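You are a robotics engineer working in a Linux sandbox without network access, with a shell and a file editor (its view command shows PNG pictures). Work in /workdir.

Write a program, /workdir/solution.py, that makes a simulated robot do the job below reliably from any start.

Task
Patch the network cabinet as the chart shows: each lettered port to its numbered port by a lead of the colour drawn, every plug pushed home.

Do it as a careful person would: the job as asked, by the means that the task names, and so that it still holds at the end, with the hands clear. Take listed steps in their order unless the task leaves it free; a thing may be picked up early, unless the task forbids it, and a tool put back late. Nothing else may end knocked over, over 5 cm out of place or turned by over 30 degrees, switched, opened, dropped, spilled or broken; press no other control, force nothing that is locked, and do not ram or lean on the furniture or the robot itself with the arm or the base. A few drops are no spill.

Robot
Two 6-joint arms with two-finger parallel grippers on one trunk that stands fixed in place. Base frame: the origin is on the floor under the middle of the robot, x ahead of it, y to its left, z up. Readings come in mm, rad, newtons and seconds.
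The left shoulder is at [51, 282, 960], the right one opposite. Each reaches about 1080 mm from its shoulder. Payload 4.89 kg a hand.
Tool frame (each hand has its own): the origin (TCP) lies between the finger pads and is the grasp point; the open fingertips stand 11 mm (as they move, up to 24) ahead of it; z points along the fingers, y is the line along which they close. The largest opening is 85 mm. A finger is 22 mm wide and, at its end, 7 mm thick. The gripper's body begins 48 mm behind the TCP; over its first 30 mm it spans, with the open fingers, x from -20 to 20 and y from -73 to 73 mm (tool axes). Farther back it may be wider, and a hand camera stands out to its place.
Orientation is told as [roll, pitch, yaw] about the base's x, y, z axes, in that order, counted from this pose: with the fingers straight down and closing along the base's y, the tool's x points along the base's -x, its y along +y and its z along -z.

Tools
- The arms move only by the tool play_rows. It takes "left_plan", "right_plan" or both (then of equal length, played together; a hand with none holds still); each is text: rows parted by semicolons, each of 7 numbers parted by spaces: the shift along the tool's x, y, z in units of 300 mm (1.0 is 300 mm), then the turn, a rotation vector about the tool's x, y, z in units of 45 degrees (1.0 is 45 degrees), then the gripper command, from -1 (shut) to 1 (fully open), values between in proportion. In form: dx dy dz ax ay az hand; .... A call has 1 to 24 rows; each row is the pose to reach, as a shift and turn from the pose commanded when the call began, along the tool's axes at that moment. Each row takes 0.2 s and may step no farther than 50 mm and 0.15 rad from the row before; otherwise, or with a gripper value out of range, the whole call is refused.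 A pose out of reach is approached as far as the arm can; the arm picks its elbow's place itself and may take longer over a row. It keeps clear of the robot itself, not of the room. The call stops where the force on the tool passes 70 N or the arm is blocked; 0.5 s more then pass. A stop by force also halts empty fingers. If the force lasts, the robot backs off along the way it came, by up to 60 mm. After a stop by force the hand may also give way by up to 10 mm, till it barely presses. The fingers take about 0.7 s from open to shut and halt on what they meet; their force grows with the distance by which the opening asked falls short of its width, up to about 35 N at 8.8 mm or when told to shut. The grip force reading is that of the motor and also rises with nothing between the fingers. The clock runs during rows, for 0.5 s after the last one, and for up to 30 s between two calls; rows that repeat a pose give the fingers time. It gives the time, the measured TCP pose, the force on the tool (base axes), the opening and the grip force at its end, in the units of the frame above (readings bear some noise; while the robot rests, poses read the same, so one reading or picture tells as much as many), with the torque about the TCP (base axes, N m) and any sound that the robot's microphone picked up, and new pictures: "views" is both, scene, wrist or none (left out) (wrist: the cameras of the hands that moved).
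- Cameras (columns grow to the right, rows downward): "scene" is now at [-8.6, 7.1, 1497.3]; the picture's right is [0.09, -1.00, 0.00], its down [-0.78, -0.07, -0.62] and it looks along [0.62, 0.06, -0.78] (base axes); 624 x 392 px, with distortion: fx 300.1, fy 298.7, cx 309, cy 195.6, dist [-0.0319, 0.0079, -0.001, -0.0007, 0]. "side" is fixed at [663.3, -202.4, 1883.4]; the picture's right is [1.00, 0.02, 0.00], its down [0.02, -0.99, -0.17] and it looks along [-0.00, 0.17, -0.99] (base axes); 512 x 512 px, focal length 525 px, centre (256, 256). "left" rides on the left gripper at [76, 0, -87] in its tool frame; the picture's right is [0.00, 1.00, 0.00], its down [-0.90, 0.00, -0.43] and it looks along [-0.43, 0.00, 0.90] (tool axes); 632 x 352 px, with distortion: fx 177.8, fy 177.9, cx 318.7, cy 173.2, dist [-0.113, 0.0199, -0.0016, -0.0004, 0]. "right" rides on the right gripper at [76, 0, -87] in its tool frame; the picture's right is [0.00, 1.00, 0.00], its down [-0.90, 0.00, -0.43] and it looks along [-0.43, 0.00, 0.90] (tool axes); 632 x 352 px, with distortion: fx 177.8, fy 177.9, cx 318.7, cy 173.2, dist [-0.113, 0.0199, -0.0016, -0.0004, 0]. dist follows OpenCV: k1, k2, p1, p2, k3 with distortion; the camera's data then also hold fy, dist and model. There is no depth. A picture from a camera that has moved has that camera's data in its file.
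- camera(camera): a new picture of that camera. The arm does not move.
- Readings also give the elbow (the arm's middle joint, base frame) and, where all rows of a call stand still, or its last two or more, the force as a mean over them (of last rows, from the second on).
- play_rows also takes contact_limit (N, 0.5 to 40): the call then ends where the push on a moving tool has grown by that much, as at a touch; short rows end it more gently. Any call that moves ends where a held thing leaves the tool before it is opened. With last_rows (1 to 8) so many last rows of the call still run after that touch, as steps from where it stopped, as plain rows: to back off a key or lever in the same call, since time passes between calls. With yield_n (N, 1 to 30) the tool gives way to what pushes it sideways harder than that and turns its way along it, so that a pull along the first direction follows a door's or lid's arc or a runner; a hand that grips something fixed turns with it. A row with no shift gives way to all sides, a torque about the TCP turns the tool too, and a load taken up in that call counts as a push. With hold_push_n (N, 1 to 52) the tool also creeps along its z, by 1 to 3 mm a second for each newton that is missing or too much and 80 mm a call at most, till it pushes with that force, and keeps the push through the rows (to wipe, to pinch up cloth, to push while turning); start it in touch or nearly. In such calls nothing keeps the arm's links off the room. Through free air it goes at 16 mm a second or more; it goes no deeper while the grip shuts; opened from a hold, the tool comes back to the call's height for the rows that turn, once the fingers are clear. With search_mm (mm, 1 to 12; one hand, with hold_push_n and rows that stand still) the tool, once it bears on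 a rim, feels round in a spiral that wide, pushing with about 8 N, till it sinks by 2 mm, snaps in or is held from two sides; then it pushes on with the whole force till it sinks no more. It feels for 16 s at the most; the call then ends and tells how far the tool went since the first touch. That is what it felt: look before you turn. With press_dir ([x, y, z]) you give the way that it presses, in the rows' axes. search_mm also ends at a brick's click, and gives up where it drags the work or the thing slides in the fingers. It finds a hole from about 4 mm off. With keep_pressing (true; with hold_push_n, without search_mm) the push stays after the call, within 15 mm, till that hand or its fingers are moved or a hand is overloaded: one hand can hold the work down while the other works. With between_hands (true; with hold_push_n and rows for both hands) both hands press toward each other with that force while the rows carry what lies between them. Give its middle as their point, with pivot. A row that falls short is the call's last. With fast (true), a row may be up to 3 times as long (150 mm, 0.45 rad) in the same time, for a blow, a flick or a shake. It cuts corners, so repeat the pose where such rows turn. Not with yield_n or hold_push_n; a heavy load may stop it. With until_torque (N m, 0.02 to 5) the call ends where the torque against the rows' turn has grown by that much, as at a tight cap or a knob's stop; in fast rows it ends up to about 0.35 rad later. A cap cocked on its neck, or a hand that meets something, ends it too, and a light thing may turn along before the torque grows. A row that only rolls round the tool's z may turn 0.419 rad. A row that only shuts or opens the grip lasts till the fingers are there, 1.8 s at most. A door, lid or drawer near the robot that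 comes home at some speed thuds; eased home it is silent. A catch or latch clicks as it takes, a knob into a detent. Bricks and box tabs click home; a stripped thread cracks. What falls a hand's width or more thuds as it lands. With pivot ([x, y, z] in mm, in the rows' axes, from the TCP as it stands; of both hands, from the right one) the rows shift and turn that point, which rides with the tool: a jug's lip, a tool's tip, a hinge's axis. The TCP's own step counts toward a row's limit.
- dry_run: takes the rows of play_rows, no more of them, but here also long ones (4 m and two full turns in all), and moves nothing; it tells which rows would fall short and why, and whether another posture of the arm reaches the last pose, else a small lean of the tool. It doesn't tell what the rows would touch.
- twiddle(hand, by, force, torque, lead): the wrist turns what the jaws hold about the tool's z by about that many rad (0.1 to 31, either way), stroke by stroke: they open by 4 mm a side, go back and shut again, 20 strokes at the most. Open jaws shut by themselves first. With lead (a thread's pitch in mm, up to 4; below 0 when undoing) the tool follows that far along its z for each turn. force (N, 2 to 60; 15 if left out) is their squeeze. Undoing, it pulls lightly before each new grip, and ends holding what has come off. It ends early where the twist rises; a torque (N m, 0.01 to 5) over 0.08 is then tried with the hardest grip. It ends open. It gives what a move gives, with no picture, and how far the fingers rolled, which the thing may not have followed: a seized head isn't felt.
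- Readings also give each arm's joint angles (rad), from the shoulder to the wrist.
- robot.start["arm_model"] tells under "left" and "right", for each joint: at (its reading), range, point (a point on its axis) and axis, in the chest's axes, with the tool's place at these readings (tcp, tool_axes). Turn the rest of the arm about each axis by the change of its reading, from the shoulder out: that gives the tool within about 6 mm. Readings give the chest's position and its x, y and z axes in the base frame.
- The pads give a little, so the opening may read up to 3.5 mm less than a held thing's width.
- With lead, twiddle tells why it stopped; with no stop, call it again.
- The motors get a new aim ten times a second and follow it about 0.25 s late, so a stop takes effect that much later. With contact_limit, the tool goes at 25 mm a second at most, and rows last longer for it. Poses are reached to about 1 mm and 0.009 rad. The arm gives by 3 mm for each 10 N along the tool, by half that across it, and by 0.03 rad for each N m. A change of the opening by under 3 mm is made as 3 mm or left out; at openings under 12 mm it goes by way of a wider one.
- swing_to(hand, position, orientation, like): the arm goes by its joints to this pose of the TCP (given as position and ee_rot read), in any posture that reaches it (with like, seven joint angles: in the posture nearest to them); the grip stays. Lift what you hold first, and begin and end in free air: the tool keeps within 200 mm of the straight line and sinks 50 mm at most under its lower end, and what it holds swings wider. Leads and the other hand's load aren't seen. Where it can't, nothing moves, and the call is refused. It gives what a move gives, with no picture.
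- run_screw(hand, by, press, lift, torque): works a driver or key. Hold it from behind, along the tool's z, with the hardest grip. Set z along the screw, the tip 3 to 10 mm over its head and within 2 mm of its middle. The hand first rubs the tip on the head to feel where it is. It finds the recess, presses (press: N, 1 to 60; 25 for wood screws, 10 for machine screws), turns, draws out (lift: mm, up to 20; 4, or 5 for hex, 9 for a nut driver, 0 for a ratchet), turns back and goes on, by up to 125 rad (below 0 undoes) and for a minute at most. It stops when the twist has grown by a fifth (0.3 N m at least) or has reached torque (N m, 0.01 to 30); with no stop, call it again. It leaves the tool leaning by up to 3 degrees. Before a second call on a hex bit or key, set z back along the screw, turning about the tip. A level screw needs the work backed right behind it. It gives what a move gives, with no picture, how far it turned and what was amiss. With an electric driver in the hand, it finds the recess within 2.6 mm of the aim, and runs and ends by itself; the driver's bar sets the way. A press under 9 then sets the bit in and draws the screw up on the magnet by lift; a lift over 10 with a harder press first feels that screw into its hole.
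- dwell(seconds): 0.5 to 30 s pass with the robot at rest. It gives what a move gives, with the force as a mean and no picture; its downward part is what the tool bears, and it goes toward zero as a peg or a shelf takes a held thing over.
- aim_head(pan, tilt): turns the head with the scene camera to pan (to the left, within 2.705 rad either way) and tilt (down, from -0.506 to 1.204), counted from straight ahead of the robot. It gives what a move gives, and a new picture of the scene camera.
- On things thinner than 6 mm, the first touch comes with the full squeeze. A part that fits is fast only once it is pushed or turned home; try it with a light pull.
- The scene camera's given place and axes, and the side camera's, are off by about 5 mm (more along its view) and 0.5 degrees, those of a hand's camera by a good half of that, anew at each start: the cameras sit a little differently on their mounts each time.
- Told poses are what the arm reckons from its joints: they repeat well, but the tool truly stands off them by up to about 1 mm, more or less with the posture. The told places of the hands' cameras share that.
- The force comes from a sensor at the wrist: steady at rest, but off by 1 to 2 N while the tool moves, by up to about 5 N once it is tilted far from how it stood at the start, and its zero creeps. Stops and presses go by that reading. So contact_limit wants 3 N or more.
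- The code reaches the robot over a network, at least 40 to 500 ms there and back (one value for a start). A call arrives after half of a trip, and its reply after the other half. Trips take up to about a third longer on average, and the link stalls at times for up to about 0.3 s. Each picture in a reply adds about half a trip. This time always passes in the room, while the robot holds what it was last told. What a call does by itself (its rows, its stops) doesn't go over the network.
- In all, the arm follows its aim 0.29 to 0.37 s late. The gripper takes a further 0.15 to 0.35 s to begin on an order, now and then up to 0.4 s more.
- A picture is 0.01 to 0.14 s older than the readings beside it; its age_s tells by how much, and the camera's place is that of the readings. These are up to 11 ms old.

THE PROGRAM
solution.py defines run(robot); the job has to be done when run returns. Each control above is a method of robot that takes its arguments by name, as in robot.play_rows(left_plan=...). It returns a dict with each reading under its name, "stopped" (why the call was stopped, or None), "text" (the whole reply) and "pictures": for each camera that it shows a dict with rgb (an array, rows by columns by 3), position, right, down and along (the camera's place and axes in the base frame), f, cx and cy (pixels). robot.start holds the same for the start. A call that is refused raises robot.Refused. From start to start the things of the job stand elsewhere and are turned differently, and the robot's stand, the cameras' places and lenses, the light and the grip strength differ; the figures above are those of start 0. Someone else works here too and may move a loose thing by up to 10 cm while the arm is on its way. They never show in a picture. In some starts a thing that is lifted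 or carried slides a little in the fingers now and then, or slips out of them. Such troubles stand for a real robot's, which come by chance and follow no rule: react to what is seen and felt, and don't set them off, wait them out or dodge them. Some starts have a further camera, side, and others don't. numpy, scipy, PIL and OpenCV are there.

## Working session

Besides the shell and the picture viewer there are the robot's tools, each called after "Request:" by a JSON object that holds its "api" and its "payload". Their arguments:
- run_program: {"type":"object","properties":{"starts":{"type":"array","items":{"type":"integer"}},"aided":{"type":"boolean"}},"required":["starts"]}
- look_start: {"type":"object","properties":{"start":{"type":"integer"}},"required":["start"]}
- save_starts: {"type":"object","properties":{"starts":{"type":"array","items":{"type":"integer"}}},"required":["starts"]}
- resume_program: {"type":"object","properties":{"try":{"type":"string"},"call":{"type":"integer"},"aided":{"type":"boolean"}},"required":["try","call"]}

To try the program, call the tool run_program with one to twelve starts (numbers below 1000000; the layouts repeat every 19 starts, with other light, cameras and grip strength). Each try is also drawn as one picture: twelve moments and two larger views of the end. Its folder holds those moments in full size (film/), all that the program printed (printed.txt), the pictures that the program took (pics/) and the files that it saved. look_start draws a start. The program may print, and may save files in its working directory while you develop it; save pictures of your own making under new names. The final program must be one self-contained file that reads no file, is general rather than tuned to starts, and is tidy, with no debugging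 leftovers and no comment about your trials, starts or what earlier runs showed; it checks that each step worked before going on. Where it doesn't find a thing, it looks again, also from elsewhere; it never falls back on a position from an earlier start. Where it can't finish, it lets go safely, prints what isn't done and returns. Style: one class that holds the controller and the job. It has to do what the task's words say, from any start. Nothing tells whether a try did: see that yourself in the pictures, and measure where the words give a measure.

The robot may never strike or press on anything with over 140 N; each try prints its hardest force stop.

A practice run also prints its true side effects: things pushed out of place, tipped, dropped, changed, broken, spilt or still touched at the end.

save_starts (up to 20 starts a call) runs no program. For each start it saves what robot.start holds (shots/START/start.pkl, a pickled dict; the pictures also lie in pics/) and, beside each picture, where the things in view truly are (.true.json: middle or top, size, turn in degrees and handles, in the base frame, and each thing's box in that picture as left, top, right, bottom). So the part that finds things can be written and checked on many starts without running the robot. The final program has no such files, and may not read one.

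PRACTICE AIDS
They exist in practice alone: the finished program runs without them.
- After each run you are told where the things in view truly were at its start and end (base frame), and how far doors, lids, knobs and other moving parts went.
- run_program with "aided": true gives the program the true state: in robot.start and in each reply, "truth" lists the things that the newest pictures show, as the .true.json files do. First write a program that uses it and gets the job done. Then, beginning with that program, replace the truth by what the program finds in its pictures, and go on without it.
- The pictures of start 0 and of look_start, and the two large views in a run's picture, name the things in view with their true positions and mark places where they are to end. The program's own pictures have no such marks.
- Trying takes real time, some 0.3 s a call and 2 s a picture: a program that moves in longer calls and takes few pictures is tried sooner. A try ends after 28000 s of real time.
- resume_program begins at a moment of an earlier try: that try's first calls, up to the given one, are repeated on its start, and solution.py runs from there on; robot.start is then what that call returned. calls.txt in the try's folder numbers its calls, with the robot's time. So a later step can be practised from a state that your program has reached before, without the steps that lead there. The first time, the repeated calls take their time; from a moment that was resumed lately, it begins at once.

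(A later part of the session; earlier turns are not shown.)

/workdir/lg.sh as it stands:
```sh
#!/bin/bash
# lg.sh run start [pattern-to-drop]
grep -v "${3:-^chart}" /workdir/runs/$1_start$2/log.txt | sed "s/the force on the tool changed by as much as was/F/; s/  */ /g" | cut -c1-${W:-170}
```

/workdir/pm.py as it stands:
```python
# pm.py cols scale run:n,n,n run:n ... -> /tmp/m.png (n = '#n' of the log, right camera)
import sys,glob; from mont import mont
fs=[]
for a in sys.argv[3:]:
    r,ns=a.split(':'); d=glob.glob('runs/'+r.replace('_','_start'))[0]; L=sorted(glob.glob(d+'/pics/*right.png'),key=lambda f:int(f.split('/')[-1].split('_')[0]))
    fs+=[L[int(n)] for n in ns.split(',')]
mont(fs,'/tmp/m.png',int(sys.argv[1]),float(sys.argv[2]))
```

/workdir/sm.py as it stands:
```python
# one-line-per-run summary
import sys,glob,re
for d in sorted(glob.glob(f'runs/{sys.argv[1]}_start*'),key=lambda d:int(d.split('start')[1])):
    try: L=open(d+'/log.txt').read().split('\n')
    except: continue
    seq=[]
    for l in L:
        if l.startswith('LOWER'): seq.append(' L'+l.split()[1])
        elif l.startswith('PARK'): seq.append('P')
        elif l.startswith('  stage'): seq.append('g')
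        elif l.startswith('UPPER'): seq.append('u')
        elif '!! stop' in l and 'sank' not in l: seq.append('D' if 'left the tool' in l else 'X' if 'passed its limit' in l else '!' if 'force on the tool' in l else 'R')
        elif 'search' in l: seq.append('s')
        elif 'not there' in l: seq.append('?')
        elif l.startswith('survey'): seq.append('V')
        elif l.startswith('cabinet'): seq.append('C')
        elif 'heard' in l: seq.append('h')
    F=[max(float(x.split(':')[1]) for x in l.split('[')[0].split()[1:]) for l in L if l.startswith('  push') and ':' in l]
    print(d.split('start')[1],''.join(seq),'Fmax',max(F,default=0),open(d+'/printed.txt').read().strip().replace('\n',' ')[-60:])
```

Request:
{"api": "run_program", "payload": {"starts": [76,77,79,81,82,83,84,85,86,89,91,94]}}

```text
start 76: the program ran to its end; ended at 3723 s after 1279 calls; force stops 0; side effects: wnw cabinet tipped; wnw cabinet on the floor; wnw plug red2b on the floor; picture: runs/019_start76/film.png
truly, at the start (base frame, mm): blue patch lead middle [450.0, 0.0, 746.0]; blue plug middle [546.0, -24.0, 748.0], turned -97.0 degrees; blue plug middle [552.0, 20.0, 748.0], turned -97.0 degrees; yellow patch lead middle [1001.0, -170.0, 745.0]; yellow plug middle [901.0, -179.0, 748.0], turned 83.0 degrees; yellow plug middle [906.0, -135.0, 748.0], turned 83.0 degrees; blue patch lead middle [433.0, -63.0, 745.0]; blue plug middle [528.0, -100.0, 748.0], turned -98.0 degrees; blue plug middle [534.0, -56.0, 748.0], turned -98.0 degrees; green patch lead middle [942.0, -58.0, 745.0]; green plug middle [842.0, -78.0, 748.0], turned 89.0 degrees; green plug middle [843.0, -34.0, 748.0], turned 89.0 degrees; red patch lead middle [366.0, 14.0, 745.0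]; red plug middle [463.0, -11.0, 748.0], turned -92.0 degrees; red plug middle [465.0, 33.0, 748.0], turned -92.0 degrees; yellow patch lead middle [844.0, -40.0, 746.0]
truly, at the end (base frame, mm): blue patch lead middle [604.0, -593.0, 113.0]; blue plug middle [687.0, -617.0, 38.0], turned 70.0 degrees; blue plug middle [617.0, -624.0, 93.0], turned 69.0 degrees; yellow patch lead middle [368.0, 154.0, 746.0]; yellow plug middle [475.0, 149.0, 748.0], turned -107.0 degrees; yellow plug middle [442.0, 89.0, 750.0], turned -110.0 degrees; blue patch lead middle [603.0, -607.0, 44.0]; blue plug middle [667.0, -673.0, 38.0], turned 69.0 degrees; blue plug middle [626.0, -595.0, 92.0], turned 69.0 degrees; green patch lead middle [613.0, -510.0, 70.0]; green plug middle [646.0, -539.0, 92.0], turned 71.0 degrees; green plug middle [697.0, -589.0, 38.0], turned 71.0 degrees; red patch lead middle [596.0, -532.0, 74.0]; red plug middle [707.0, -560.0, 38.0], turned 69.0 degrees; red plug middle [636.0, -568.0, 93.0], turned 71.0 degrees; yellow patch lead middle [982.0, -213.0, 743.0]
Not done: F to 8 (yellow).
Not done: B to 1 (yellow).
12 3722.6

start 77: the program ran to its end; ended at 1470 s after 640 calls; force stops 0; side effects: none; picture: runs/019_start77/film.png
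truly, at the start (base frame, mm): blue patch lead middle [394.0, -149.0, 745.0]; blue plug middle [493.0, -128.0, 748.0], turned -65.0 degrees; blue plug middle [474.0, -88.0, 748.0], turned -65.0 degrees; yellow patch lead middle [854.0, -40.0, 751.0]; yellow plug middle [766.0, -86.0, 748.0], turned 105.0 degrees; yellow plug middle [755.0, -44.0, 748.0], turned 105.0 degrees; blue patch lead middle [447.0, -73.0, 752.0]; blue plug middle [542.0, -47.0, 748.0], turned -64.0 degrees; blue plug middle [522.0, -8.0, 748.0], turned -64.0 degrees; green patch lead middle [942.0, -60.0, 745.0]; green plug middle [841.0, -60.0, 748.0], turned 77.0 degrees; green plug middle [850.0, -17.0, 748.0], turned 77.0 degrees; red patch lead middle [344.0, -1.0, 745.0]; red plug middle [441.0, -29.0, 748.0], turned -93.0 degrees; red plug middle [444.0, 15.0, 748.0], turned -93.0 degrees; yellow patch lead middle [970.0, 54.0, 745.0]
truly, at the end (base frame, mm): blue patch lead middle [587.0, -28.0, 796.0]; blue plug middle [555.0, 86.0, 832.0], turned 7.0 degrees; blue plug middle [622.0, 29.0, 777.0], turned 5.0 degrees; yellow patch lead middle [553.0, -26.0, 793.0]; yellow plug middle [584.0, 89.0, 832.0], turned 5.0 degrees; yellow plug middle [564.0, 22.0, 777.0], turned 9.0 degrees; blue patch lead middle [628.0, -16.0, 780.0]; blue plug middle [615.0, 94.0, 832.0], turned 9.0 degrees; blue plug middle [593.0, 25.0, 777.0], turned 8.0 degrees; green patch lead middle [695.0, -15.0, 799.0]; green plug middle [682.0, 36.0, 777.0], turned 5.0 degrees; green plug middle [645.0, 97.0, 832.0], turned 9.0 degrees; red patch lead middle [701.0, -12.0, 792.0]; red plug middle [673.0, 101.0, 832.0], turned 6.0 degrees; red plug middle [653.0, 33.0, 777.0], turned 9.0 degrees; yellow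 patch lead middle [742.0, -12.0, 801.0]
16 1470.3

start 79: the program ran to its end; ended at 2487 s after 925 calls; force stops 0; side effects: none; picture: runs/019_start79/film.png
truly, at the start (base frame, mm): blue patch lead middle [448.0, -50.0, 745.0]; blue plug middle [549.0, -45.0, 748.0], turned -75.0 degrees; blue plug middle [537.0, -2.0, 748.0], turned -75.0 degrees; yellow patch lead middle [898.0, -28.0, 745.0]; yellow plug middle [800.0, -52.0, 748.0], turned 91.0 degrees; yellow plug middle [799.0, -8.0, 748.0], turned 91.0 degrees; blue patch lead middle [281.0, 9.0, 745.0]; blue plug middle [381.0, -10.0, 748.0], turned -88.0 degrees; blue plug middle [379.0, 34.0, 748.0], turned -88.0 degrees; green patch lead middle [977.0, -23.0, 746.0]; green plug middle [876.0, -27.0, 748.0], turned 79.0 degrees; green plug middle [883.0, 17.0, 748.0], turned 80.0 degrees; red patch lead middle [336.0, 89.0, 745.0]; red plug middle [435.0, 67.0, 748.0], turned -90.0 degrees; red plug middle [435.0, 111.0, 748.0], turned -90.0 degrees; yellow patch lead middle [964.0, 70.0, 745.0]
truly, at the end (base frame, mm): blue patch lead middle [621.0, 30.0, 774.0]; blue plug middle [604.0, 136.0, 832.0], turned 8.0 degrees; blue plug middle [587.0, 67.0, 777.0], turned 8.0 degrees; yellow patch lead middle [541.0, 23.0, 782.0]; yellow plug middle [575.0, 130.0, 832.0], turned 7.0 degrees; yellow plug middle [559.0, 62.0, 777.0], turned 13.0 degrees; blue patch lead middle [570.0, 14.0, 807.0]; blue plug middle [546.0, 125.0, 832.0], turned 11.0 degrees; blue plug middle [616.0, 72.0, 777.0], turned 9.0 degrees; green patch lead middle [693.0, 35.0, 790.0]; green plug middle [675.0, 83.0, 777.0], turned 8.0 degrees; green plug middle [635.0, 142.0, 832.0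], turned 13.0 degrees; red patch lead middle [695.0, 36.0, 787.0]; red plug middle [663.0, 147.0, 832.0], turned 8.0 degrees; red plug middle [647.0, 78.0, 777.0], turned 11.0 degrees; yellow patch lead middle [769.0, 53.0, 804.0]
16 2486.6

start 81: the program ran to its end; ended at 1800 s after 778 calls; force stops 0; side effects: none; picture: runs/019_start81/film.png
truly, at the start (base frame, mm): blue patch lead middle [424.0, -8.0, 745.0]; blue plug middle [485.0, -89.0, 748.0], turned -130.0 degrees; blue plug middle [514.0, -55.0, 748.0], turned -130.0 degrees; yellow patch lead middle [843.0, -316.0, 745.0]; yellow plug middle [746.0, -287.0, 748.0], turned 61.0 degrees; yellow plug middle [768.0, -248.0, 748.0], turned 60.0 degrees; blue patch lead middle [407.0, 165.0, 746.0]; blue plug middle [407.0, 67.0, 748.0], turned -162.0 degrees; blue plug middle [472.0, 78.0, 748.0], turned -153.0 degrees; green patch lead middle [920.0, -257.0, 745.0]; green plug middle [822.0, -231.0, 748.0], turned 62.0 degrees; green plug middle [843.0, -192.0, 748.0], turned 62.0 degrees; red patch lead middle [442.0, 176.0, 746.0]; red plug middle [519.0, 102.0, 748.0], turned -125.0 degrees; red plug middle [530.0, 143.0, 748.0], turned -127.0 degrees; yellow patch lead middle [939.0, -193.0, 745.0]
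truly, at the end (base frame, mm): blue patch lead middle [559.0, -54.0, 776.0]; blue plug middle [643.0, 24.0, 832.0], turned -43.0 degrees; blue plug middle [578.0, -4.0, 777.0], turned -44.0 degrees; yellow patch lead middle [516.0, -21.0, 814.0]; yellow plug middle [621.0, 45.0, 832.0], turned -43.0 degrees; yellow plug middle [556.0, 16.0, 777.0], turned -40.0 degrees; blue patch lead middle [563.0, -57.0, 813.0]; blue plug middle [599.0, 64.0, 832.0], turned -39.0 degrees; blue plug middle [601.0, -24.0, 777.0], turned -41.0 degrees; green patch lead middle [627.0, -112.0, 811.0]; green plug middle [645.0, -64.0, 777.0], turned -42.0 degrees; green plug middle [666.0, 4.0, 832.0], turned -39.0 degrees; red patch lead middle [615.0, -95.0, 774.0]; red plug middle [688.0, -15.0, 832.0], turned -44.0 degrees; red plug middle [623.0, -43.0, 777.0], turned -44.0 degrees; yellow patch lead middle [644.0, -138.0, 811.0]
16 1799.8

start 82: the program ran to its end; ended at 1574 s after 616 calls; force stops 0; side effects: none; picture: runs/019_start82/film.png
truly, at the start (base frame, mm): blue patch lead middle [395.0, -98.0, 745.0]; blue plug middle [477.0, -158.0, 748.0], turned -113.0 degrees; blue plug middle [495.0, -118.0, 748.0], turned -113.0 degrees; yellow patch lead middle [896.0, -202.0, 746.0]; yellow plug middle [796.0, -221.0, 748.0], turned 88.0 degrees; yellow plug middle [799.0, -177.0, 748.0], turned 88.0 degrees; blue patch lead middle [289.0, -58.0, 745.0]; blue plug middle [384.0, -94.0, 748.0], turned -97.0 degrees; blue plug middle [391.0, -51.0, 748.0], turned -98.0 degrees; green patch lead middle [974.0, -177.0, 745.0]; green plug middle [879.0, -145.0, 748.0], turned 56.0 degrees; green plug middle [901.0, -106.0, 748.0], turned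 58.0 degrees; red patch lead middle [323.0, 8.0, 745.0]; red plug middle [419.0, -22.0, 748.0], turned -95.0 degrees; red plug middle [423.0, 22.0, 748.0], turned -95.0 degrees; yellow patch lead middle [938.0, -60.0, 745.0]
truly, at the end (base frame, mm): blue patch lead middle [588.0, -126.0, 775.0]; blue plug middle [588.0, -15.0, 832.0], turned 1.0 degrees; blue plug middle [562.0, -82.0, 777.0], turned 1.0 degrees; yellow patch lead middle [526.0, -136.0, 809.0]; yellow plug middle [558.0, -17.0, 832.0], turned 1.0 degrees; yellow plug middle [534.0, -84.0, 777.0], turned 6.0 degrees; blue patch lead middle [566.0, -135.0, 816.0]; blue plug middle [529.0, -18.0, 832.0], turned 4.0 degrees; blue plug middle [592.0, -80.0, 777.0], turned 2.0 degrees; green patch lead middle [670.0, -124.0, 794.0]; green plug middle [620.0, -14.0, 832.0], turned -174.0 degrees; green plug middle [652.0, -77.0, 777.0], turned -179.0 degrees; red patch lead middle [661.0, -130.0, 790.0]; red plug middle [648.0, -12.0, 832.0], turned 2.0 degrees; red plug middle [622.0, -78.0, 777.0], turned 2.0 degrees; yellow patch lead middle [712.0, -130.0, 813.0]
16 1574.4

start 83: the program ran to its end; ended at 1127 s after 516 calls; force stops 0; side effects: none; picture: runs/019_start83/film.png
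truly, at the start (base frame, mm): blue patch lead middle [416.0, -12.0, 745.0]; blue plug middle [487.0, -85.0, 748.0], turned -123.0 degrees; blue plug middle [511.0, -48.0, 748.0], turned -123.0 degrees; yellow patch lead middle [828.0, -335.0, 745.0]; yellow plug middle [742.0, -283.0, 748.0], turned 46.0 degrees; yellow plug middle [772.0, -252.0, 748.0], turned 46.0 degrees; blue patch lead middle [435.0, 115.0, 745.0]; blue plug middle [466.0, 18.0, 748.0], turned -149.0 degrees; blue plug middle [504.0, 41.0, 748.0], turned -150.0 degrees; green patch lead middle [894.0, -302.0, 745.0]; green plug middle [817.0, -236.0, 748.0], turned 37.0 degrees; green plug middle [852.0, -209.0, 748.0], turned 37.0 degrees; red patch lead middle [473.0, 223.0, 745.0]; red plug middle [491.0, 124.0, 748.0], turned -157.0 degrees; red plug middle [532.0, 141.0, 748.0], turned -157.0 degrees; yellow patch lead middle [852.0, -163.0, 748.0]
truly, at the end (base frame, mm): blue patch lead middle [619.0, -34.0, 777.0]; blue plug middle [700.0, 51.0, 832.0], turned -38.0 degrees; blue plug middle [637.0, 15.0, 777.0], turned -38.0 degrees; yellow patch lead middle [748.0, -124.0, 794.0]; yellow plug middle [785.0, -88.0, 777.0], turned -36.0 degrees; yellow plug middle [774.0, -1.0, 832.0], turned -36.0 degrees; blue patch lead middle [593.0, -17.0, 813.0]; blue plug middle [651.0, 85.0, 832.0], turned -35.0 degrees; blue plug middle [663.0, -2.0, 777.0], turned -35.0 degrees; green patch lead middle [687.0, -83.0, 795.0]; green plug middle [711.0, -36.0, 777.0], turned -37.0 degrees; green plug middle [725.0, 34.0, 832.0], turned -34.0 degrees; red patch lead middle [690.0, -85.0, 792.0]; red plug middle [749.0, 17.0, 832.0], turned -37.0 degrees; red plug middle [687.0, -20.0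, 777.0], turned -35.0 degrees; yellow patch lead middle [612.0, -25.0, 777.0]
16 1126.5

start 84: the program ran to its end; ended at 1703 s after 619 calls; force stops 0; side effects: none; picture: runs/019_start84/film.png
truly, at the start (base frame, mm): blue patch lead middle [388.0, -153.0, 745.0]; blue plug middle [484.0, -122.0, 748.0], turned -59.0 degrees; blue plug middle [462.0, -84.0, 748.0], turned -59.0 degrees; yellow patch lead middle [993.0, -138.0, 744.0]; yellow plug middle [898.0, -104.0, 748.0], turned 58.0 degrees; yellow plug middle [922.0, -67.0, 748.0], turned 58.0 degrees; blue patch lead middle [288.0, -63.0, 745.0]; blue plug middle [390.0, -57.0, 748.0], turned -75.0 degrees; blue plug middle [376.0, -16.0, 748.0], turned -75.0 degrees; green patch lead middle [812.0, -61.0, 745.0]; green plug middle [724.0, -111.0, 748.0], turned 107.0 degrees; green plug middle [711.0, -69.0, 748.0], turned 107.0 degrees; red patch lead middle [423.0, -37.0, 745.0]; red plug middle [522.0, -18.0, 748.0], turned -66.0 degrees; red plug middle [504.0, 23.0, 748.0], turned -66.0 degrees; yellow patch lead middle [914.0, 8.0, 745.0]
truly, at the end (base frame, mm): blue patch lead middle [543.0, 15.0, 775.0]; blue plug middle [569.0, 57.0, 777.0], turned 6.0 degrees; blue plug middle [505.0, 118.0, 832.0], turned 6.0 degrees; yellow patch lead middle [672.0, 14.0, 811.0]; yellow plug middle [718.0, 69.0, 777.0], turned 4.0 degrees; yellow plug middle [654.0, 128.0, 832.0], turned 4.0 degrees; blue patch lead middle [524.0, 9.0, 794.0]; blue plug middle [539.0, 56.0, 777.0], turned 4.0 degrees; blue plug middle [563.0, 122.0, 832.0], turned 2.0 degrees; green patch lead middle [683.0, 19.0, 775.0]; green plug middle [657.0, 64.0, 777.0], turned 2.0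 degrees; green plug middle [684.0, 131.0, 832.0], turned 6.0 degrees; red patch lead middle [634.0, 11.0, 782.0]; red plug middle [623.0, 127.0, 832.0], turned 2.0 degrees; red plug middle [598.0, 59.0, 777.0], turned 3.0 degrees; yellow patch lead middle [492.0, 11.0, 789.0]
16 1703.0

start 85: the program ran to its end; ended at 1314 s after 514 calls; force stops 0; side effects: none; picture: runs/019_start85/film.png
truly, at the start (base frame, mm): blue patch lead middle [468.0, -98.0, 745.0]; blue plug middle [560.0, -80.0, 748.0], turned -78.0 degrees; blue plug middle [551.0, -37.0, 748.0], turned -78.0 degrees; yellow patch lead middle [953.0, 3.0, 746.0]; yellow plug middle [866.0, -61.0, 748.0], turned 116.0 degrees; yellow plug middle [861.0, -13.0, 748.0], turned 119.0 degrees; blue patch lead middle [385.0, -41.0, 745.0]; blue plug middle [485.0, -53.0, 748.0], turned -84.0 degrees; blue plug middle [481.0, -9.0, 748.0], turned -84.0 degrees; green patch lead middle [980.0, 70.0, 745.0]; green plug middle [895.0, 27.0, 748.0], turned 98.0 degrees; green plug middle [874.0, 64.0, 748.0], turned 105.0 degrees; red patch lead middle [308.0, 16.0, 745.0]; red plug middle [408.0, 30.0, 748.0], turned -69.0 degrees; red plug middle [392.0, 72.0, 748.0], turned -69.0 degrees; yellow patch lead middle [965.0, 131.0, 745.0]
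truly, at the end (base frame, mm): blue patch lead middle [649.0, 6.0, 773.0]; blue plug middle [608.0, 102.0, 832.0], turned 14.0 degrees; blue plug middle [594.0, 32.0, 777.0], turned 12.0 degrees; yellow patch lead middle [553.0, -16.0, 786.0]; yellow plug middle [579.0, 95.0, 832.0], turned 12.0 degrees; yellow plug middle [566.0, 25.0, 777.0], turned 14.0 degrees; blue patch lead middle [625.0, -11.0, 804.0]; blue plug middle [551.0, 88.0, 832.0], turned 15.0 degrees; blue plug middle [623.0, 38.0, 777.0], turned 11.0 degrees; green patch lead middle [691.0, -48.0, 759.0]; green plug middle [678.0, 38.0, 756.0], turned -165.0 degrees; green plug middle [682.0, 53.0, 777.0], turned -167.0 degrees; red patch lead middle [698.0, 3.0, 788.0]; red plug middle [667.0, 116.0, 832.0], turned 14.0 degrees; red plug middle [652.0, 46.0, 777.0], turned 12.0 degrees; yellow patch lead middle [965.0, 131.0, 745.0]
Not done: D to 5 (green).
Not done: G to 6 (green).
Not done: H to 7 (red).
Not done: F to 8 (yellow).
9 1314.3

start 86: the program ran to its end; ended at 1226 s after 596 calls; force stops 0; side effects: none; picture: runs/019_start86/film.png
truly, at the start (base frame, mm): blue patch lead middle [311.0, 77.0, 745.0]; blue plug middle [360.0, -12.0, 748.0], turned -140.0 degrees; blue plug middle [392.0, 17.0, 748.0], turned -136.0 degrees; yellow patch lead middle [774.0, -304.0, 745.0]; yellow plug middle [679.0, -284.0, 748.0], turned 73.0 degrees; yellow plug middle [692.0, -242.0, 748.0], turned 73.0 degrees; blue patch lead middle [375.0, 108.0, 745.0]; blue plug middle [440.0, 27.0, 748.0], turned -130.0 degrees; blue plug middle [463.0, 65.0, 748.0], turned -129.0 degrees; green patch lead middle [888.0, -314.0, 745.0]; green plug middle [794.0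, -276.0, 748.0], turned 55.0 degrees; green plug middle [819.0, -240.0, 748.0], turned 55.0 degrees; red patch lead middle [420.0, 181.0, 745.0]; red plug middle [486.0, 105.0, 748.0], turned -126.0 degrees; red plug middle [513.0, 140.0, 748.0], turned -126.0 degrees; yellow patch lead middle [941.0, -256.0, 745.0]
truly, at the end (base frame, mm): blue patch lead middle [581.0, -122.0, 803.0]; blue plug middle [596.0, 4.0, 832.0], turned -18.0 degrees; blue plug middle [630.0, -77.0, 777.0], turned -22.0 degrees; yellow patch lead middle [582.0, -122.0, 798.0]; yellow plug middle [574.0, -57.0, 777.0], turned -20.0 degrees; yellow plug middle [624.0, -6.0, 832.0], turned -17.0 degrees; blue patch lead middle [619.0, -132.0, 791.0]; blue plug middle [652.0, -17.0, 832.0], turned -18.0 degrees; blue plug middle [601.0, -68.0, 777.0], turned -21.0 degrees; green patch lead middle [680.0, -149.0, 793.0]; green plug middle [686.0, -97.0, 777.0], turned -22.0 degrees; green plug middle [681.0, -27.0, 832.0], turned -17.0 degrees; red patch lead middle [682.0, -150.0, 791.0]; red plug middle [708.0, -37.0, 832.0], turned -21.0 degrees; red plug middle [659.0, -88.0, 777.0], turned -18.0 degrees; yellow patch lead middle [720.0, -168.0, 797.0]
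16 1226.4

start 89: the program ran to its end; ended at 1730 s after 693 calls; force stops 0; side effects: none; picture: runs/019_start89/film.png
truly, at the start (base frame, mm): blue patch lead middle [460.0, -164.0, 745.0]; blue plug middle [557.0, -132.0, 748.0], turned -59.0 degrees; blue plug middle [534.0, -94.0, 748.0], turned -59.0 degrees; yellow patch lead middle [866.0, -68.0, 746.0]; yellow plug middle [788.0, -112.0, 748.0], turned 126.0 degrees; yellow plug middle [762.0, -77.0, 748.0], turned 126.0 degrees; blue patch lead middle [359.0, -142.0, 745.0]; blue plug middle [459.0, -159.0, 748.0], turned -87.0 degrees; blue plug middle [457.0, -115.0, 748.0], turned -87.0 degrees; green patch lead middle [958.0, -67.0, 745.0]; green plug middle [858.0, -79.0, 748.0], turned 84.0 degrees; green plug middle [862.0, -35.0, 748.0], turned 84.0 degrees; red patch lead middle [347.0, -7.0, 745.0]; red plug middle [447.0, -22.0, 748.0], turned -86.0 degrees; red plug middle [444.0, 22.0, 748.0], turned -86.0 degrees; yellow patch lead middle [974.0, 64.0, 745.0]
truly, at the end (base frame, mm): blue patch lead middle [587.0, -91.0, 775.0]; blue plug middle [613.0, -49.0, 777.0], turned 7.0 degrees; blue plug middle [548.0, 11.0, 832.0], turned 7.0 degrees; yellow patch lead middle [516.0, -77.0, 799.0]; yellow plug middle [577.0, 13.0, 832.0], turned 2.0 degrees; yellow plug middle [553.0, -54.0, 777.0], turned 6.0 degrees; blue patch lead middle [568.0, -99.0, 795.0]; blue plug middle [583.0, -51.0, 777.0], turned 6.0 degrees; blue plug middle [607.0, 16.0, 832.0], turned 2.0 degrees; green patch lead middle [682.0, -96.0, 794.0]; green plug middle [672.0, -44.0, 777.0], turned 2.0 degrees; green plug middle [638.0, 17.0, 832.0], turned 7.0 degrees; red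 patch lead middle [689.0, -93.0, 787.0]; red plug middle [667.0, 20.0, 832.0], turned 3.0 degrees; red plug middle [643.0, -47.0, 777.0], turned 6.0 degrees; yellow patch lead middle [759.0, -83.0, 787.0]
16 1729.5

start 91: the program ran to its end; ended at 1422 s after 591 calls; force stops 0; side effects: none; picture: runs/019_start91/film.png
truly, at the start (base frame, mm): blue patch lead middle [451.0, -152.0, 745.0]; blue plug middle [552.0, -160.0, 748.0], turned -82.0 degrees; blue plug middle [545.0, -117.0, 748.0], turned -82.0 degrees; yellow patch lead middle [970.0, -168.0, 745.0]; yellow plug middle [869.0, -170.0, 748.0], turned 79.0 degrees; yellow plug middle [878.0, -127.0, 748.0], turned 79.0 degrees; blue patch lead middle [313.0, -113.0, 745.0]; blue plug middle [414.0, -119.0, 748.0], turned -82.0 degrees; blue plug middle [407.0, -75.0, 748.0], turned -80.0 degrees; green patch lead middle [799.0, -10.0, 745.0]; green plug middle [738.0, -91.0, 748.0], turned 131.0 degrees; green plug middle [709.0, -58.0, 748.0], turned 131.0 degrees; red patch lead middle [327.0, -39.0, 745.0]; red plug middle [429.0, -31.0, 748.0], turned -72.0 degrees; red plug middle [414.0, 11.0, 748.0], turned -73.0 degrees; yellow patch lead middle [982.0, 33.0, 745.0]
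truly, at the end (base frame, mm): blue patch lead middle [539.0, -48.0, 811.0]; blue plug middle [552.0, 3.0, 777.0], turned -5.0 degrees; blue plug middle [589.0, 65.0, 832.0], turned -5.0 degrees; yellow patch lead middle [682.0, -65.0, 800.0]; yellow plug middle [730.0, -15.0, 777.0], turned -8.0 degrees; yellow plug middle [678.0, 56.0, 832.0], turned -4.0 degrees; blue patch lead middle [549.0, -38.0, 776.0]; blue plug middle [582.0, 1.0, 777.0], turned -4.0 degrees; blue plug middle [528.0, 71.0, 832.0], turned -8.0 degrees; green patch lead middle [655.0, -48.0, 796.0]; green plug middle [640.0, -6.0, 777.0], turned -8.0 degrees; green plug middle [619.0, 62.0, 832.0], turned -4.0 degrees; red patch lead middle [732.0, -69.0, 787.0]; red plug middle [738.0, 49.0, 832.0], turned -4.0 degrees; red plug middle [700.0, -13.0, 777.0], turned -7.0 degrees; yellow patch lead middle [496.0, -30.0, 792.0]
16 1421.8

start 94: the program ran to its end; ended at 1640 s after 645 calls; force stops 0; side effects: none; picture: runs/019_start94/film.png
truly, at the start (base frame, mm): blue patch lead middle [425.0, -123.0, 745.0]; blue plug middle [507.0, -146.0, 748.0], turned -118.0 degrees; blue plug middle [528.0, -107.0, 748.0], turned -118.0 degrees; yellow patch lead middle [865.0, -70.0, 745.0]; yellow plug middle [768.0, -97.0, 748.0], turned 93.0 degrees; yellow plug middle [766.0, -53.0, 748.0], turned 93.0 degrees; blue patch lead middle [304.0, -76.0, 745.0]; blue plug middle [402.0, -103.0, 748.0], turned -93.0 degrees; blue plug middle [404.0, -59.0, 748.0], turned -93.0 degrees; green patch lead middle [950.0, -97.0, 746.0]; green plug middle [851.0, -119.0, 748.0], turned 90.0 degrees; green plug middle [852.0, -75.0, 748.0], turned 90.0 degrees;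 red patch lead middle [330.0, 1.0, 745.0]; red plug middle [429.0, -12.0, 748.0], turned -85.0 degrees; red plug middle [426.0, 31.0, 748.0], turned -85.0 degrees; yellow patch lead middle [950.0, -14.0, 745.0]
truly, at the end (base frame, mm): blue patch lead middle [632.0, 8.0, 792.0]; blue plug middle [593.0, 88.0, 832.0], turned -3.0 degrees; blue plug middle [557.0, 26.0, 777.0], turned -5.0 degrees; yellow patch lead middle [558.0, -24.0, 780.0]; yellow plug middle [527.0, 29.0, 777.0], turned -6.0 degrees; yellow plug middle [563.0, 91.0, 832.0], turned -3.0 degrees; blue patch lead middle [535.0, -20.0, 823.0]; blue plug middle [533.0, 93.0, 832.0], turned -3.0 degrees; blue plug middle [587.0, 24.0, 777.0], turned -6.0 degrees; green patch lead middle [664.0, -28.0, 796.0]; green plug middle [647.0, 18.0, 777.0], turned -5.0 degrees; green plug middle [623.0, 85.0, 832.0], turned -2.0 degrees; red patch lead middle [627.0, -30.0, 776.0]; red plug middle [651.0, 83.0, 832.0], turned -7.0 degrees; red plug middle [616.0, 21.0, 777.0], turned -7.0 degrees; yellow patch lead middle [712.0, -42.0, 799.0]
16 1640.1
```

```bash
cd /workdir; python3 sm.py 019
```

```text
76 CV L1Pg!g L1u L2u L3g! L3!g! L3u L4!us L5g! L5g L5g! L5!g! L5!u L6u!!u L7C! L7g! L7ChCCg L7Cg L7Cg L7RCg L7Cg L7Cg L7Cg L7RCg L7Cg L7Cg Fmax 20.0  done: F to 8 (yellow). Not done: B to 1 (yellow). 12 3722.6
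77 CV L1g L1u L2u L3u L0g L0u L4u L5u L6Pgg L6u L7u Fmax 22.0 16 1470.3
79 CV L1u L0hu L2u L3g! L3u L4g L4u L5Vg L5g L5g L5u L6!g L6Pgg L6su L7Cg L7g L7g L7g L7u Fmax 23.0 16 2486.6
81 CV L1g L1u L2u L3!g L3! L3!g L3g L3g L3u L4u L5sg! L5u L0u L6g! L6u L7Cu Fmax 31.0 16 1799.8
82 CV L1g L1u L2su L0u L3u L4u L5? L5g L5u L6Pgg L6u L7u Fmax 19.0 16 1574.4
83 CV L0u L1u L2u L3u L4u L5u L6su L7u Fmax 20.0 16 1126.5
84 CV L3hu L4g! L4u L2Pgu L1!u L0g L0u L5!u L6g L6u L7Cu Fmax 20.0 16 1703.0
85 CV L1u L2!u L3u! L0hu L4g! L4!g L4g L4g L4u!!!!u!u!u!u!u?u?u? Fmax 19.0  Not done: H to 7 (red). Not done: F to 8 (yellow). 9 1314.3
86 CV L0u L1u L2u L3u L4u L5u L6Pgsu L7su Fmax 26.0 16 1226.4
89 CV L2g L2g L2P!g!u L1g! L1u L0u L3u L4u L5u L6Rg! L6u L7g! L7u Fmax 23.0 16 1729.5
91 CV L4!g L4u L5u L6u L7u L3Pgg! L3u L2u L1u L0g L0u Fmax 16.0 16 1421.8
94 CV L0u L1us L2u!!!!u L3g L3u L4u L5u L6Pgg L6u L7u Fmax 26.0 16 1640.1
```

```bash
cd /workdir; ./lg.sh 019 76 "^chart\|cand\|landed" | awk '/^LOWER 6/{f=1} f' | awk '/pic #/{printf "%s ", $2; next} {print}' | cut -c1-170 | head -75
```

```text
LOWER 6 red -1 1613.7
#117 #118  track 6 of 6 plugs 8 [0.26 0.31]
 zone [(3, -127.0, -146.0), (3, -103.0, -162.0)]
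#119 #120 #121 #122  fit [ 35.3 212.8 5.8] [-0. -1.71] roll 0.03
 grip 14.1 along -4 skew 0.0 [-3. 0. 20.6] 0.15 True short -0.2 crowd 0.02
#123  inhand [ 0.25 -0.27] tilt 0.004 0.42
 push -2:-0 1:-0 3:3 4:7 6:7 8:11 8:13 8:15 8:15 8:17 8:17 9:18 9:18 9:20 9:20 9:20 12:13 [11.8 0.5 0.2] [-13. -1. -0.] [-0. -0.01] True
UPPER 15 1721.7
#124  track 3 of 5 plugs 10 [0.28 0.32]
 mates [([-82.0, -183.0], 0.18, 0.87, -99, 33)]
#125 #126  fit [ -84.2 -182.6 8.1] [-0.02 0.3 ] roll 0.23
 !! stop F at [ -91. -185. 31.] off [ 0. -0. 5.] 1740.5
 grip 12.9 along -4 skew 0.0 [-3.5 0. 27.6] 0.15 True short 5.2 crowd 0.07
 !! stop F at [-107. -220. 33.] off [0. 1. 5.] 1758.8
UPPER 15 1762.0
#127  track 3 of 5 plugs 9 [0.37 0.44]
 mates [([-87.0, -229.0], -0.87, 0.97, -9.8, 12)]
#128 #129  fit [ -87.9 -227.6 10.1] [ 0.26 -0.82] roll 0.04
 grip 14.1 along -4 skew 0.0 [-3.5 0. 20.9] 0.32 True short -0.3 crowd 0.0
#130  inhand [-2.31 -1.57] tilt 0.212 0.58
 push -2:0 1:0 3:4 5:3 7:8 8:11 8:13 11:9 [11. 0.4 -0.2] [-9. -1. 1.] [0.01 0. ] True
LOWER 7 yellow -1 1817.0
#131 #132  track 1 of 4 plugs 10 [0.2 2.52]
#133 #134 #135 #136 cabinet (array([ 0.82, -0.43, -0.25]), 0.002, array([-0.84, 1.44, -3.91]))
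 zone []
#137 #138 #139  fit [-103.4 -159.5 8.9] [ 0.07 -2.77] roll -0.27
 !! stop F at [ -97. -157. 38.] off [-0. 2. 10.] 1862.0
 grip 21.3 along -4 skew 0.0 [-4.7 0. 30. ] 0.14 True short 9.9 crowd 0.25
LOWER 7 yellow -1 1865.3
#140 #141  track 1 of 4 plugs 10 [0.68 0.05]
 zone []
#142 #143 #144  fit [-102.4 -162.6 8.8] [ 0.06 -2.79] roll -0.22
 grip 1.9 along -64 skew 0.0 [-63.7 0. 18.9] 0.02 False short -0.5 crowd 0.0
 stage -1.0 [ 61. 239.]
 !! stop F at [ -42. -140. 164.] off [ -0. 1. -256.] 1913.4
 snag
LOWER 7 yellow -1 1931.2
#145 #146  track 0 of 4 plugs 0 [0. 0.]
#147 #148 #149 #150 cabinet None
 heard pop, thud, thud, thud
#151 #152 #153 #154 cabinet None
#155 #156 #157 #158 cabinet None
 zone []
#159 #160 #161  fit [-187.5 -221.6 6.6] [-0.02 1.43] roll -0.04
 grip 14.1 along -4 skew 0.0 [-3.7 0. 19.5] 0.03 True short 0.1 crowd 0.0
 stage 1.0 [ 61. 239.]
#162  mate 10 38
LOWER 7 yellow -1 2090.0
#163 #164  track 0 of 4 plugs 0 [0. 0.]
#165 #166 #167 #168 cabinet None
 zone []
#169 #170 #171  fit [-105. -177.4 8.1] [ 0.05 -2.9 ] roll -0.23
 grip 14.1 along -4 skew 0.0 [-3.9 0. 21.2] 0.15 True short -0.0 crowd 0.0
#172  inhand [-0.32 -0.43] tilt -0.009 0.83
 push -2:-0 1:-0 4:-0 7:-0 10:-0 13:0 16:-0 19:0 22:0 [22.3 0.7 -0.3] [-0. 0. 0.] [0. 0.] False
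 stage -1.0 [-188. -221.]
#173 LOWER 7 yellow -1 2277.0
#174 #175  track 0 of 4 plugs 0 [0. 0.]
#176 #177 #178 #179 cabinet None
 zone []
#180 #181 #182  fit [-213.9 -217.4 7.9] [0.13 1.28] roll 0.17
 grip 14.4 along -4 skew 0.0 [-3.6 0. 20.2] 0.17 True short 0.4 crowd 0.0
#183  inhand [ 1.39 -1.22] tilt -0.077 0.75
 push -2:0 1:0 4:0 7:-0 10:-0 13:-0 16:-0 19:-1 22:-0 [21.7 -0.2 0.1] [ 0. -1. -0.] [0. 0.] False
 stage -1.0 [-188. -221.]
#184 LOWER 7 yellow -1 2455.6
 !! stop None at [-217. -224. 119.] off [ 11. -137. -62.] 2457.7
#185 #186  track 0 of 4 plugs 0 [0. 0.]
#187 #188 #189 #190 cabinet None
 zone []
#191 #192 #193  fit [-214.5 -216.1 7.3] [0.13 1.3 ] roll 0.18
 grip 14.1 along -4 skew 0.0 [-4.2 0. 18.8] 0.13 True short -0.4 crowd 0.0
#194  inhand [ 2.25 -0.98] tilt -0.105 0.79
 push -1:-0 1:-0 4:0 7:-0 10:0 13:0 16:-0 19:-0 22:0 [22.4 0.5 -0.6] [-0. -0. 0.] [0. 0.] False
 stage -1.0 [-188. -221.]
```

View /workdir/runs/019_start76/film.png

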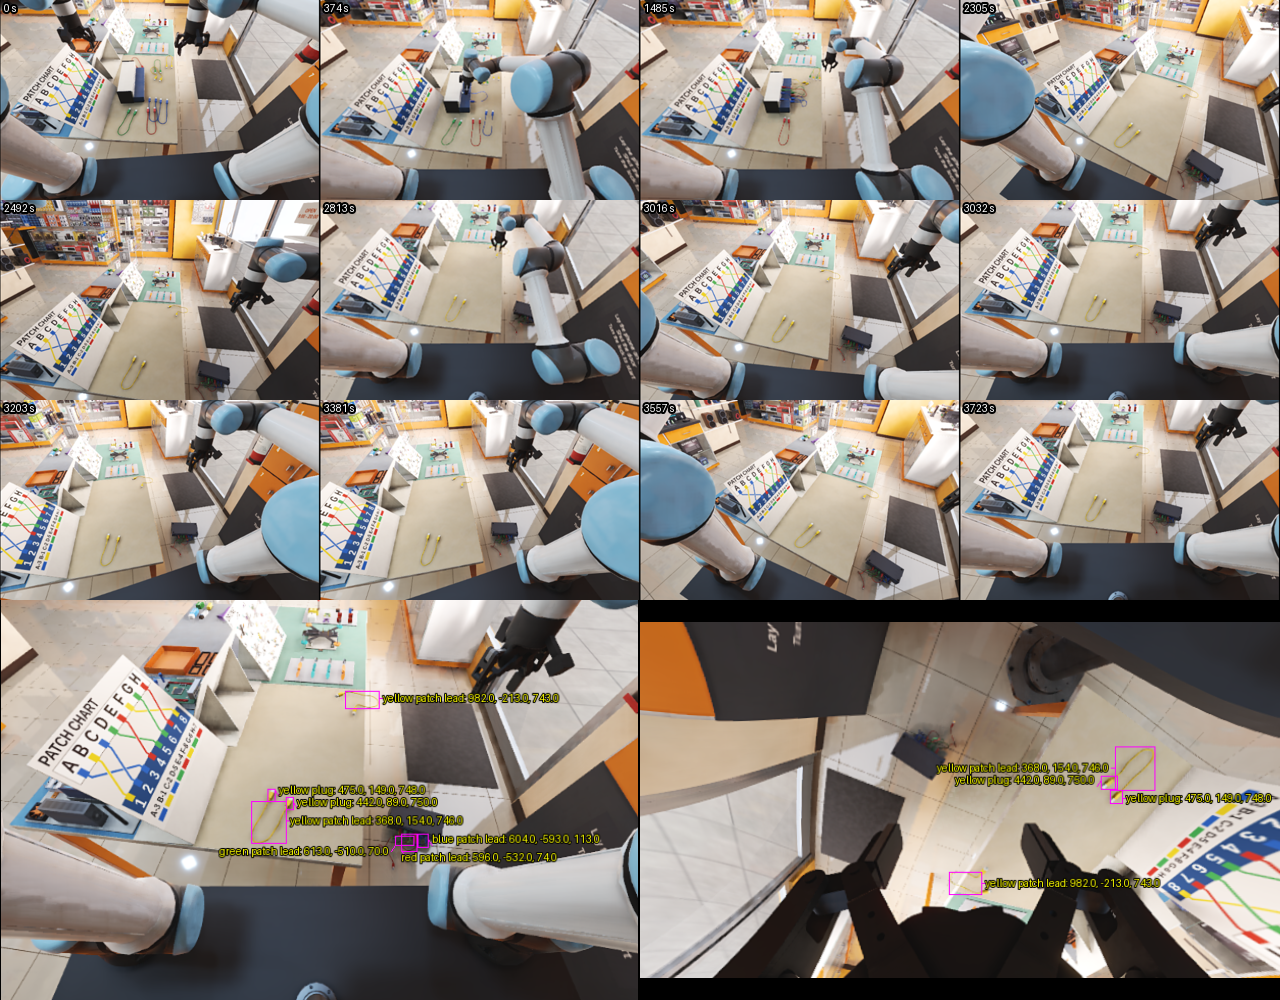

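```bash
cd /workdir && python3 pm.py 3 0.8 019_76:119,137,142,143,144,145,146,147,150
```

```text
(no output)
```

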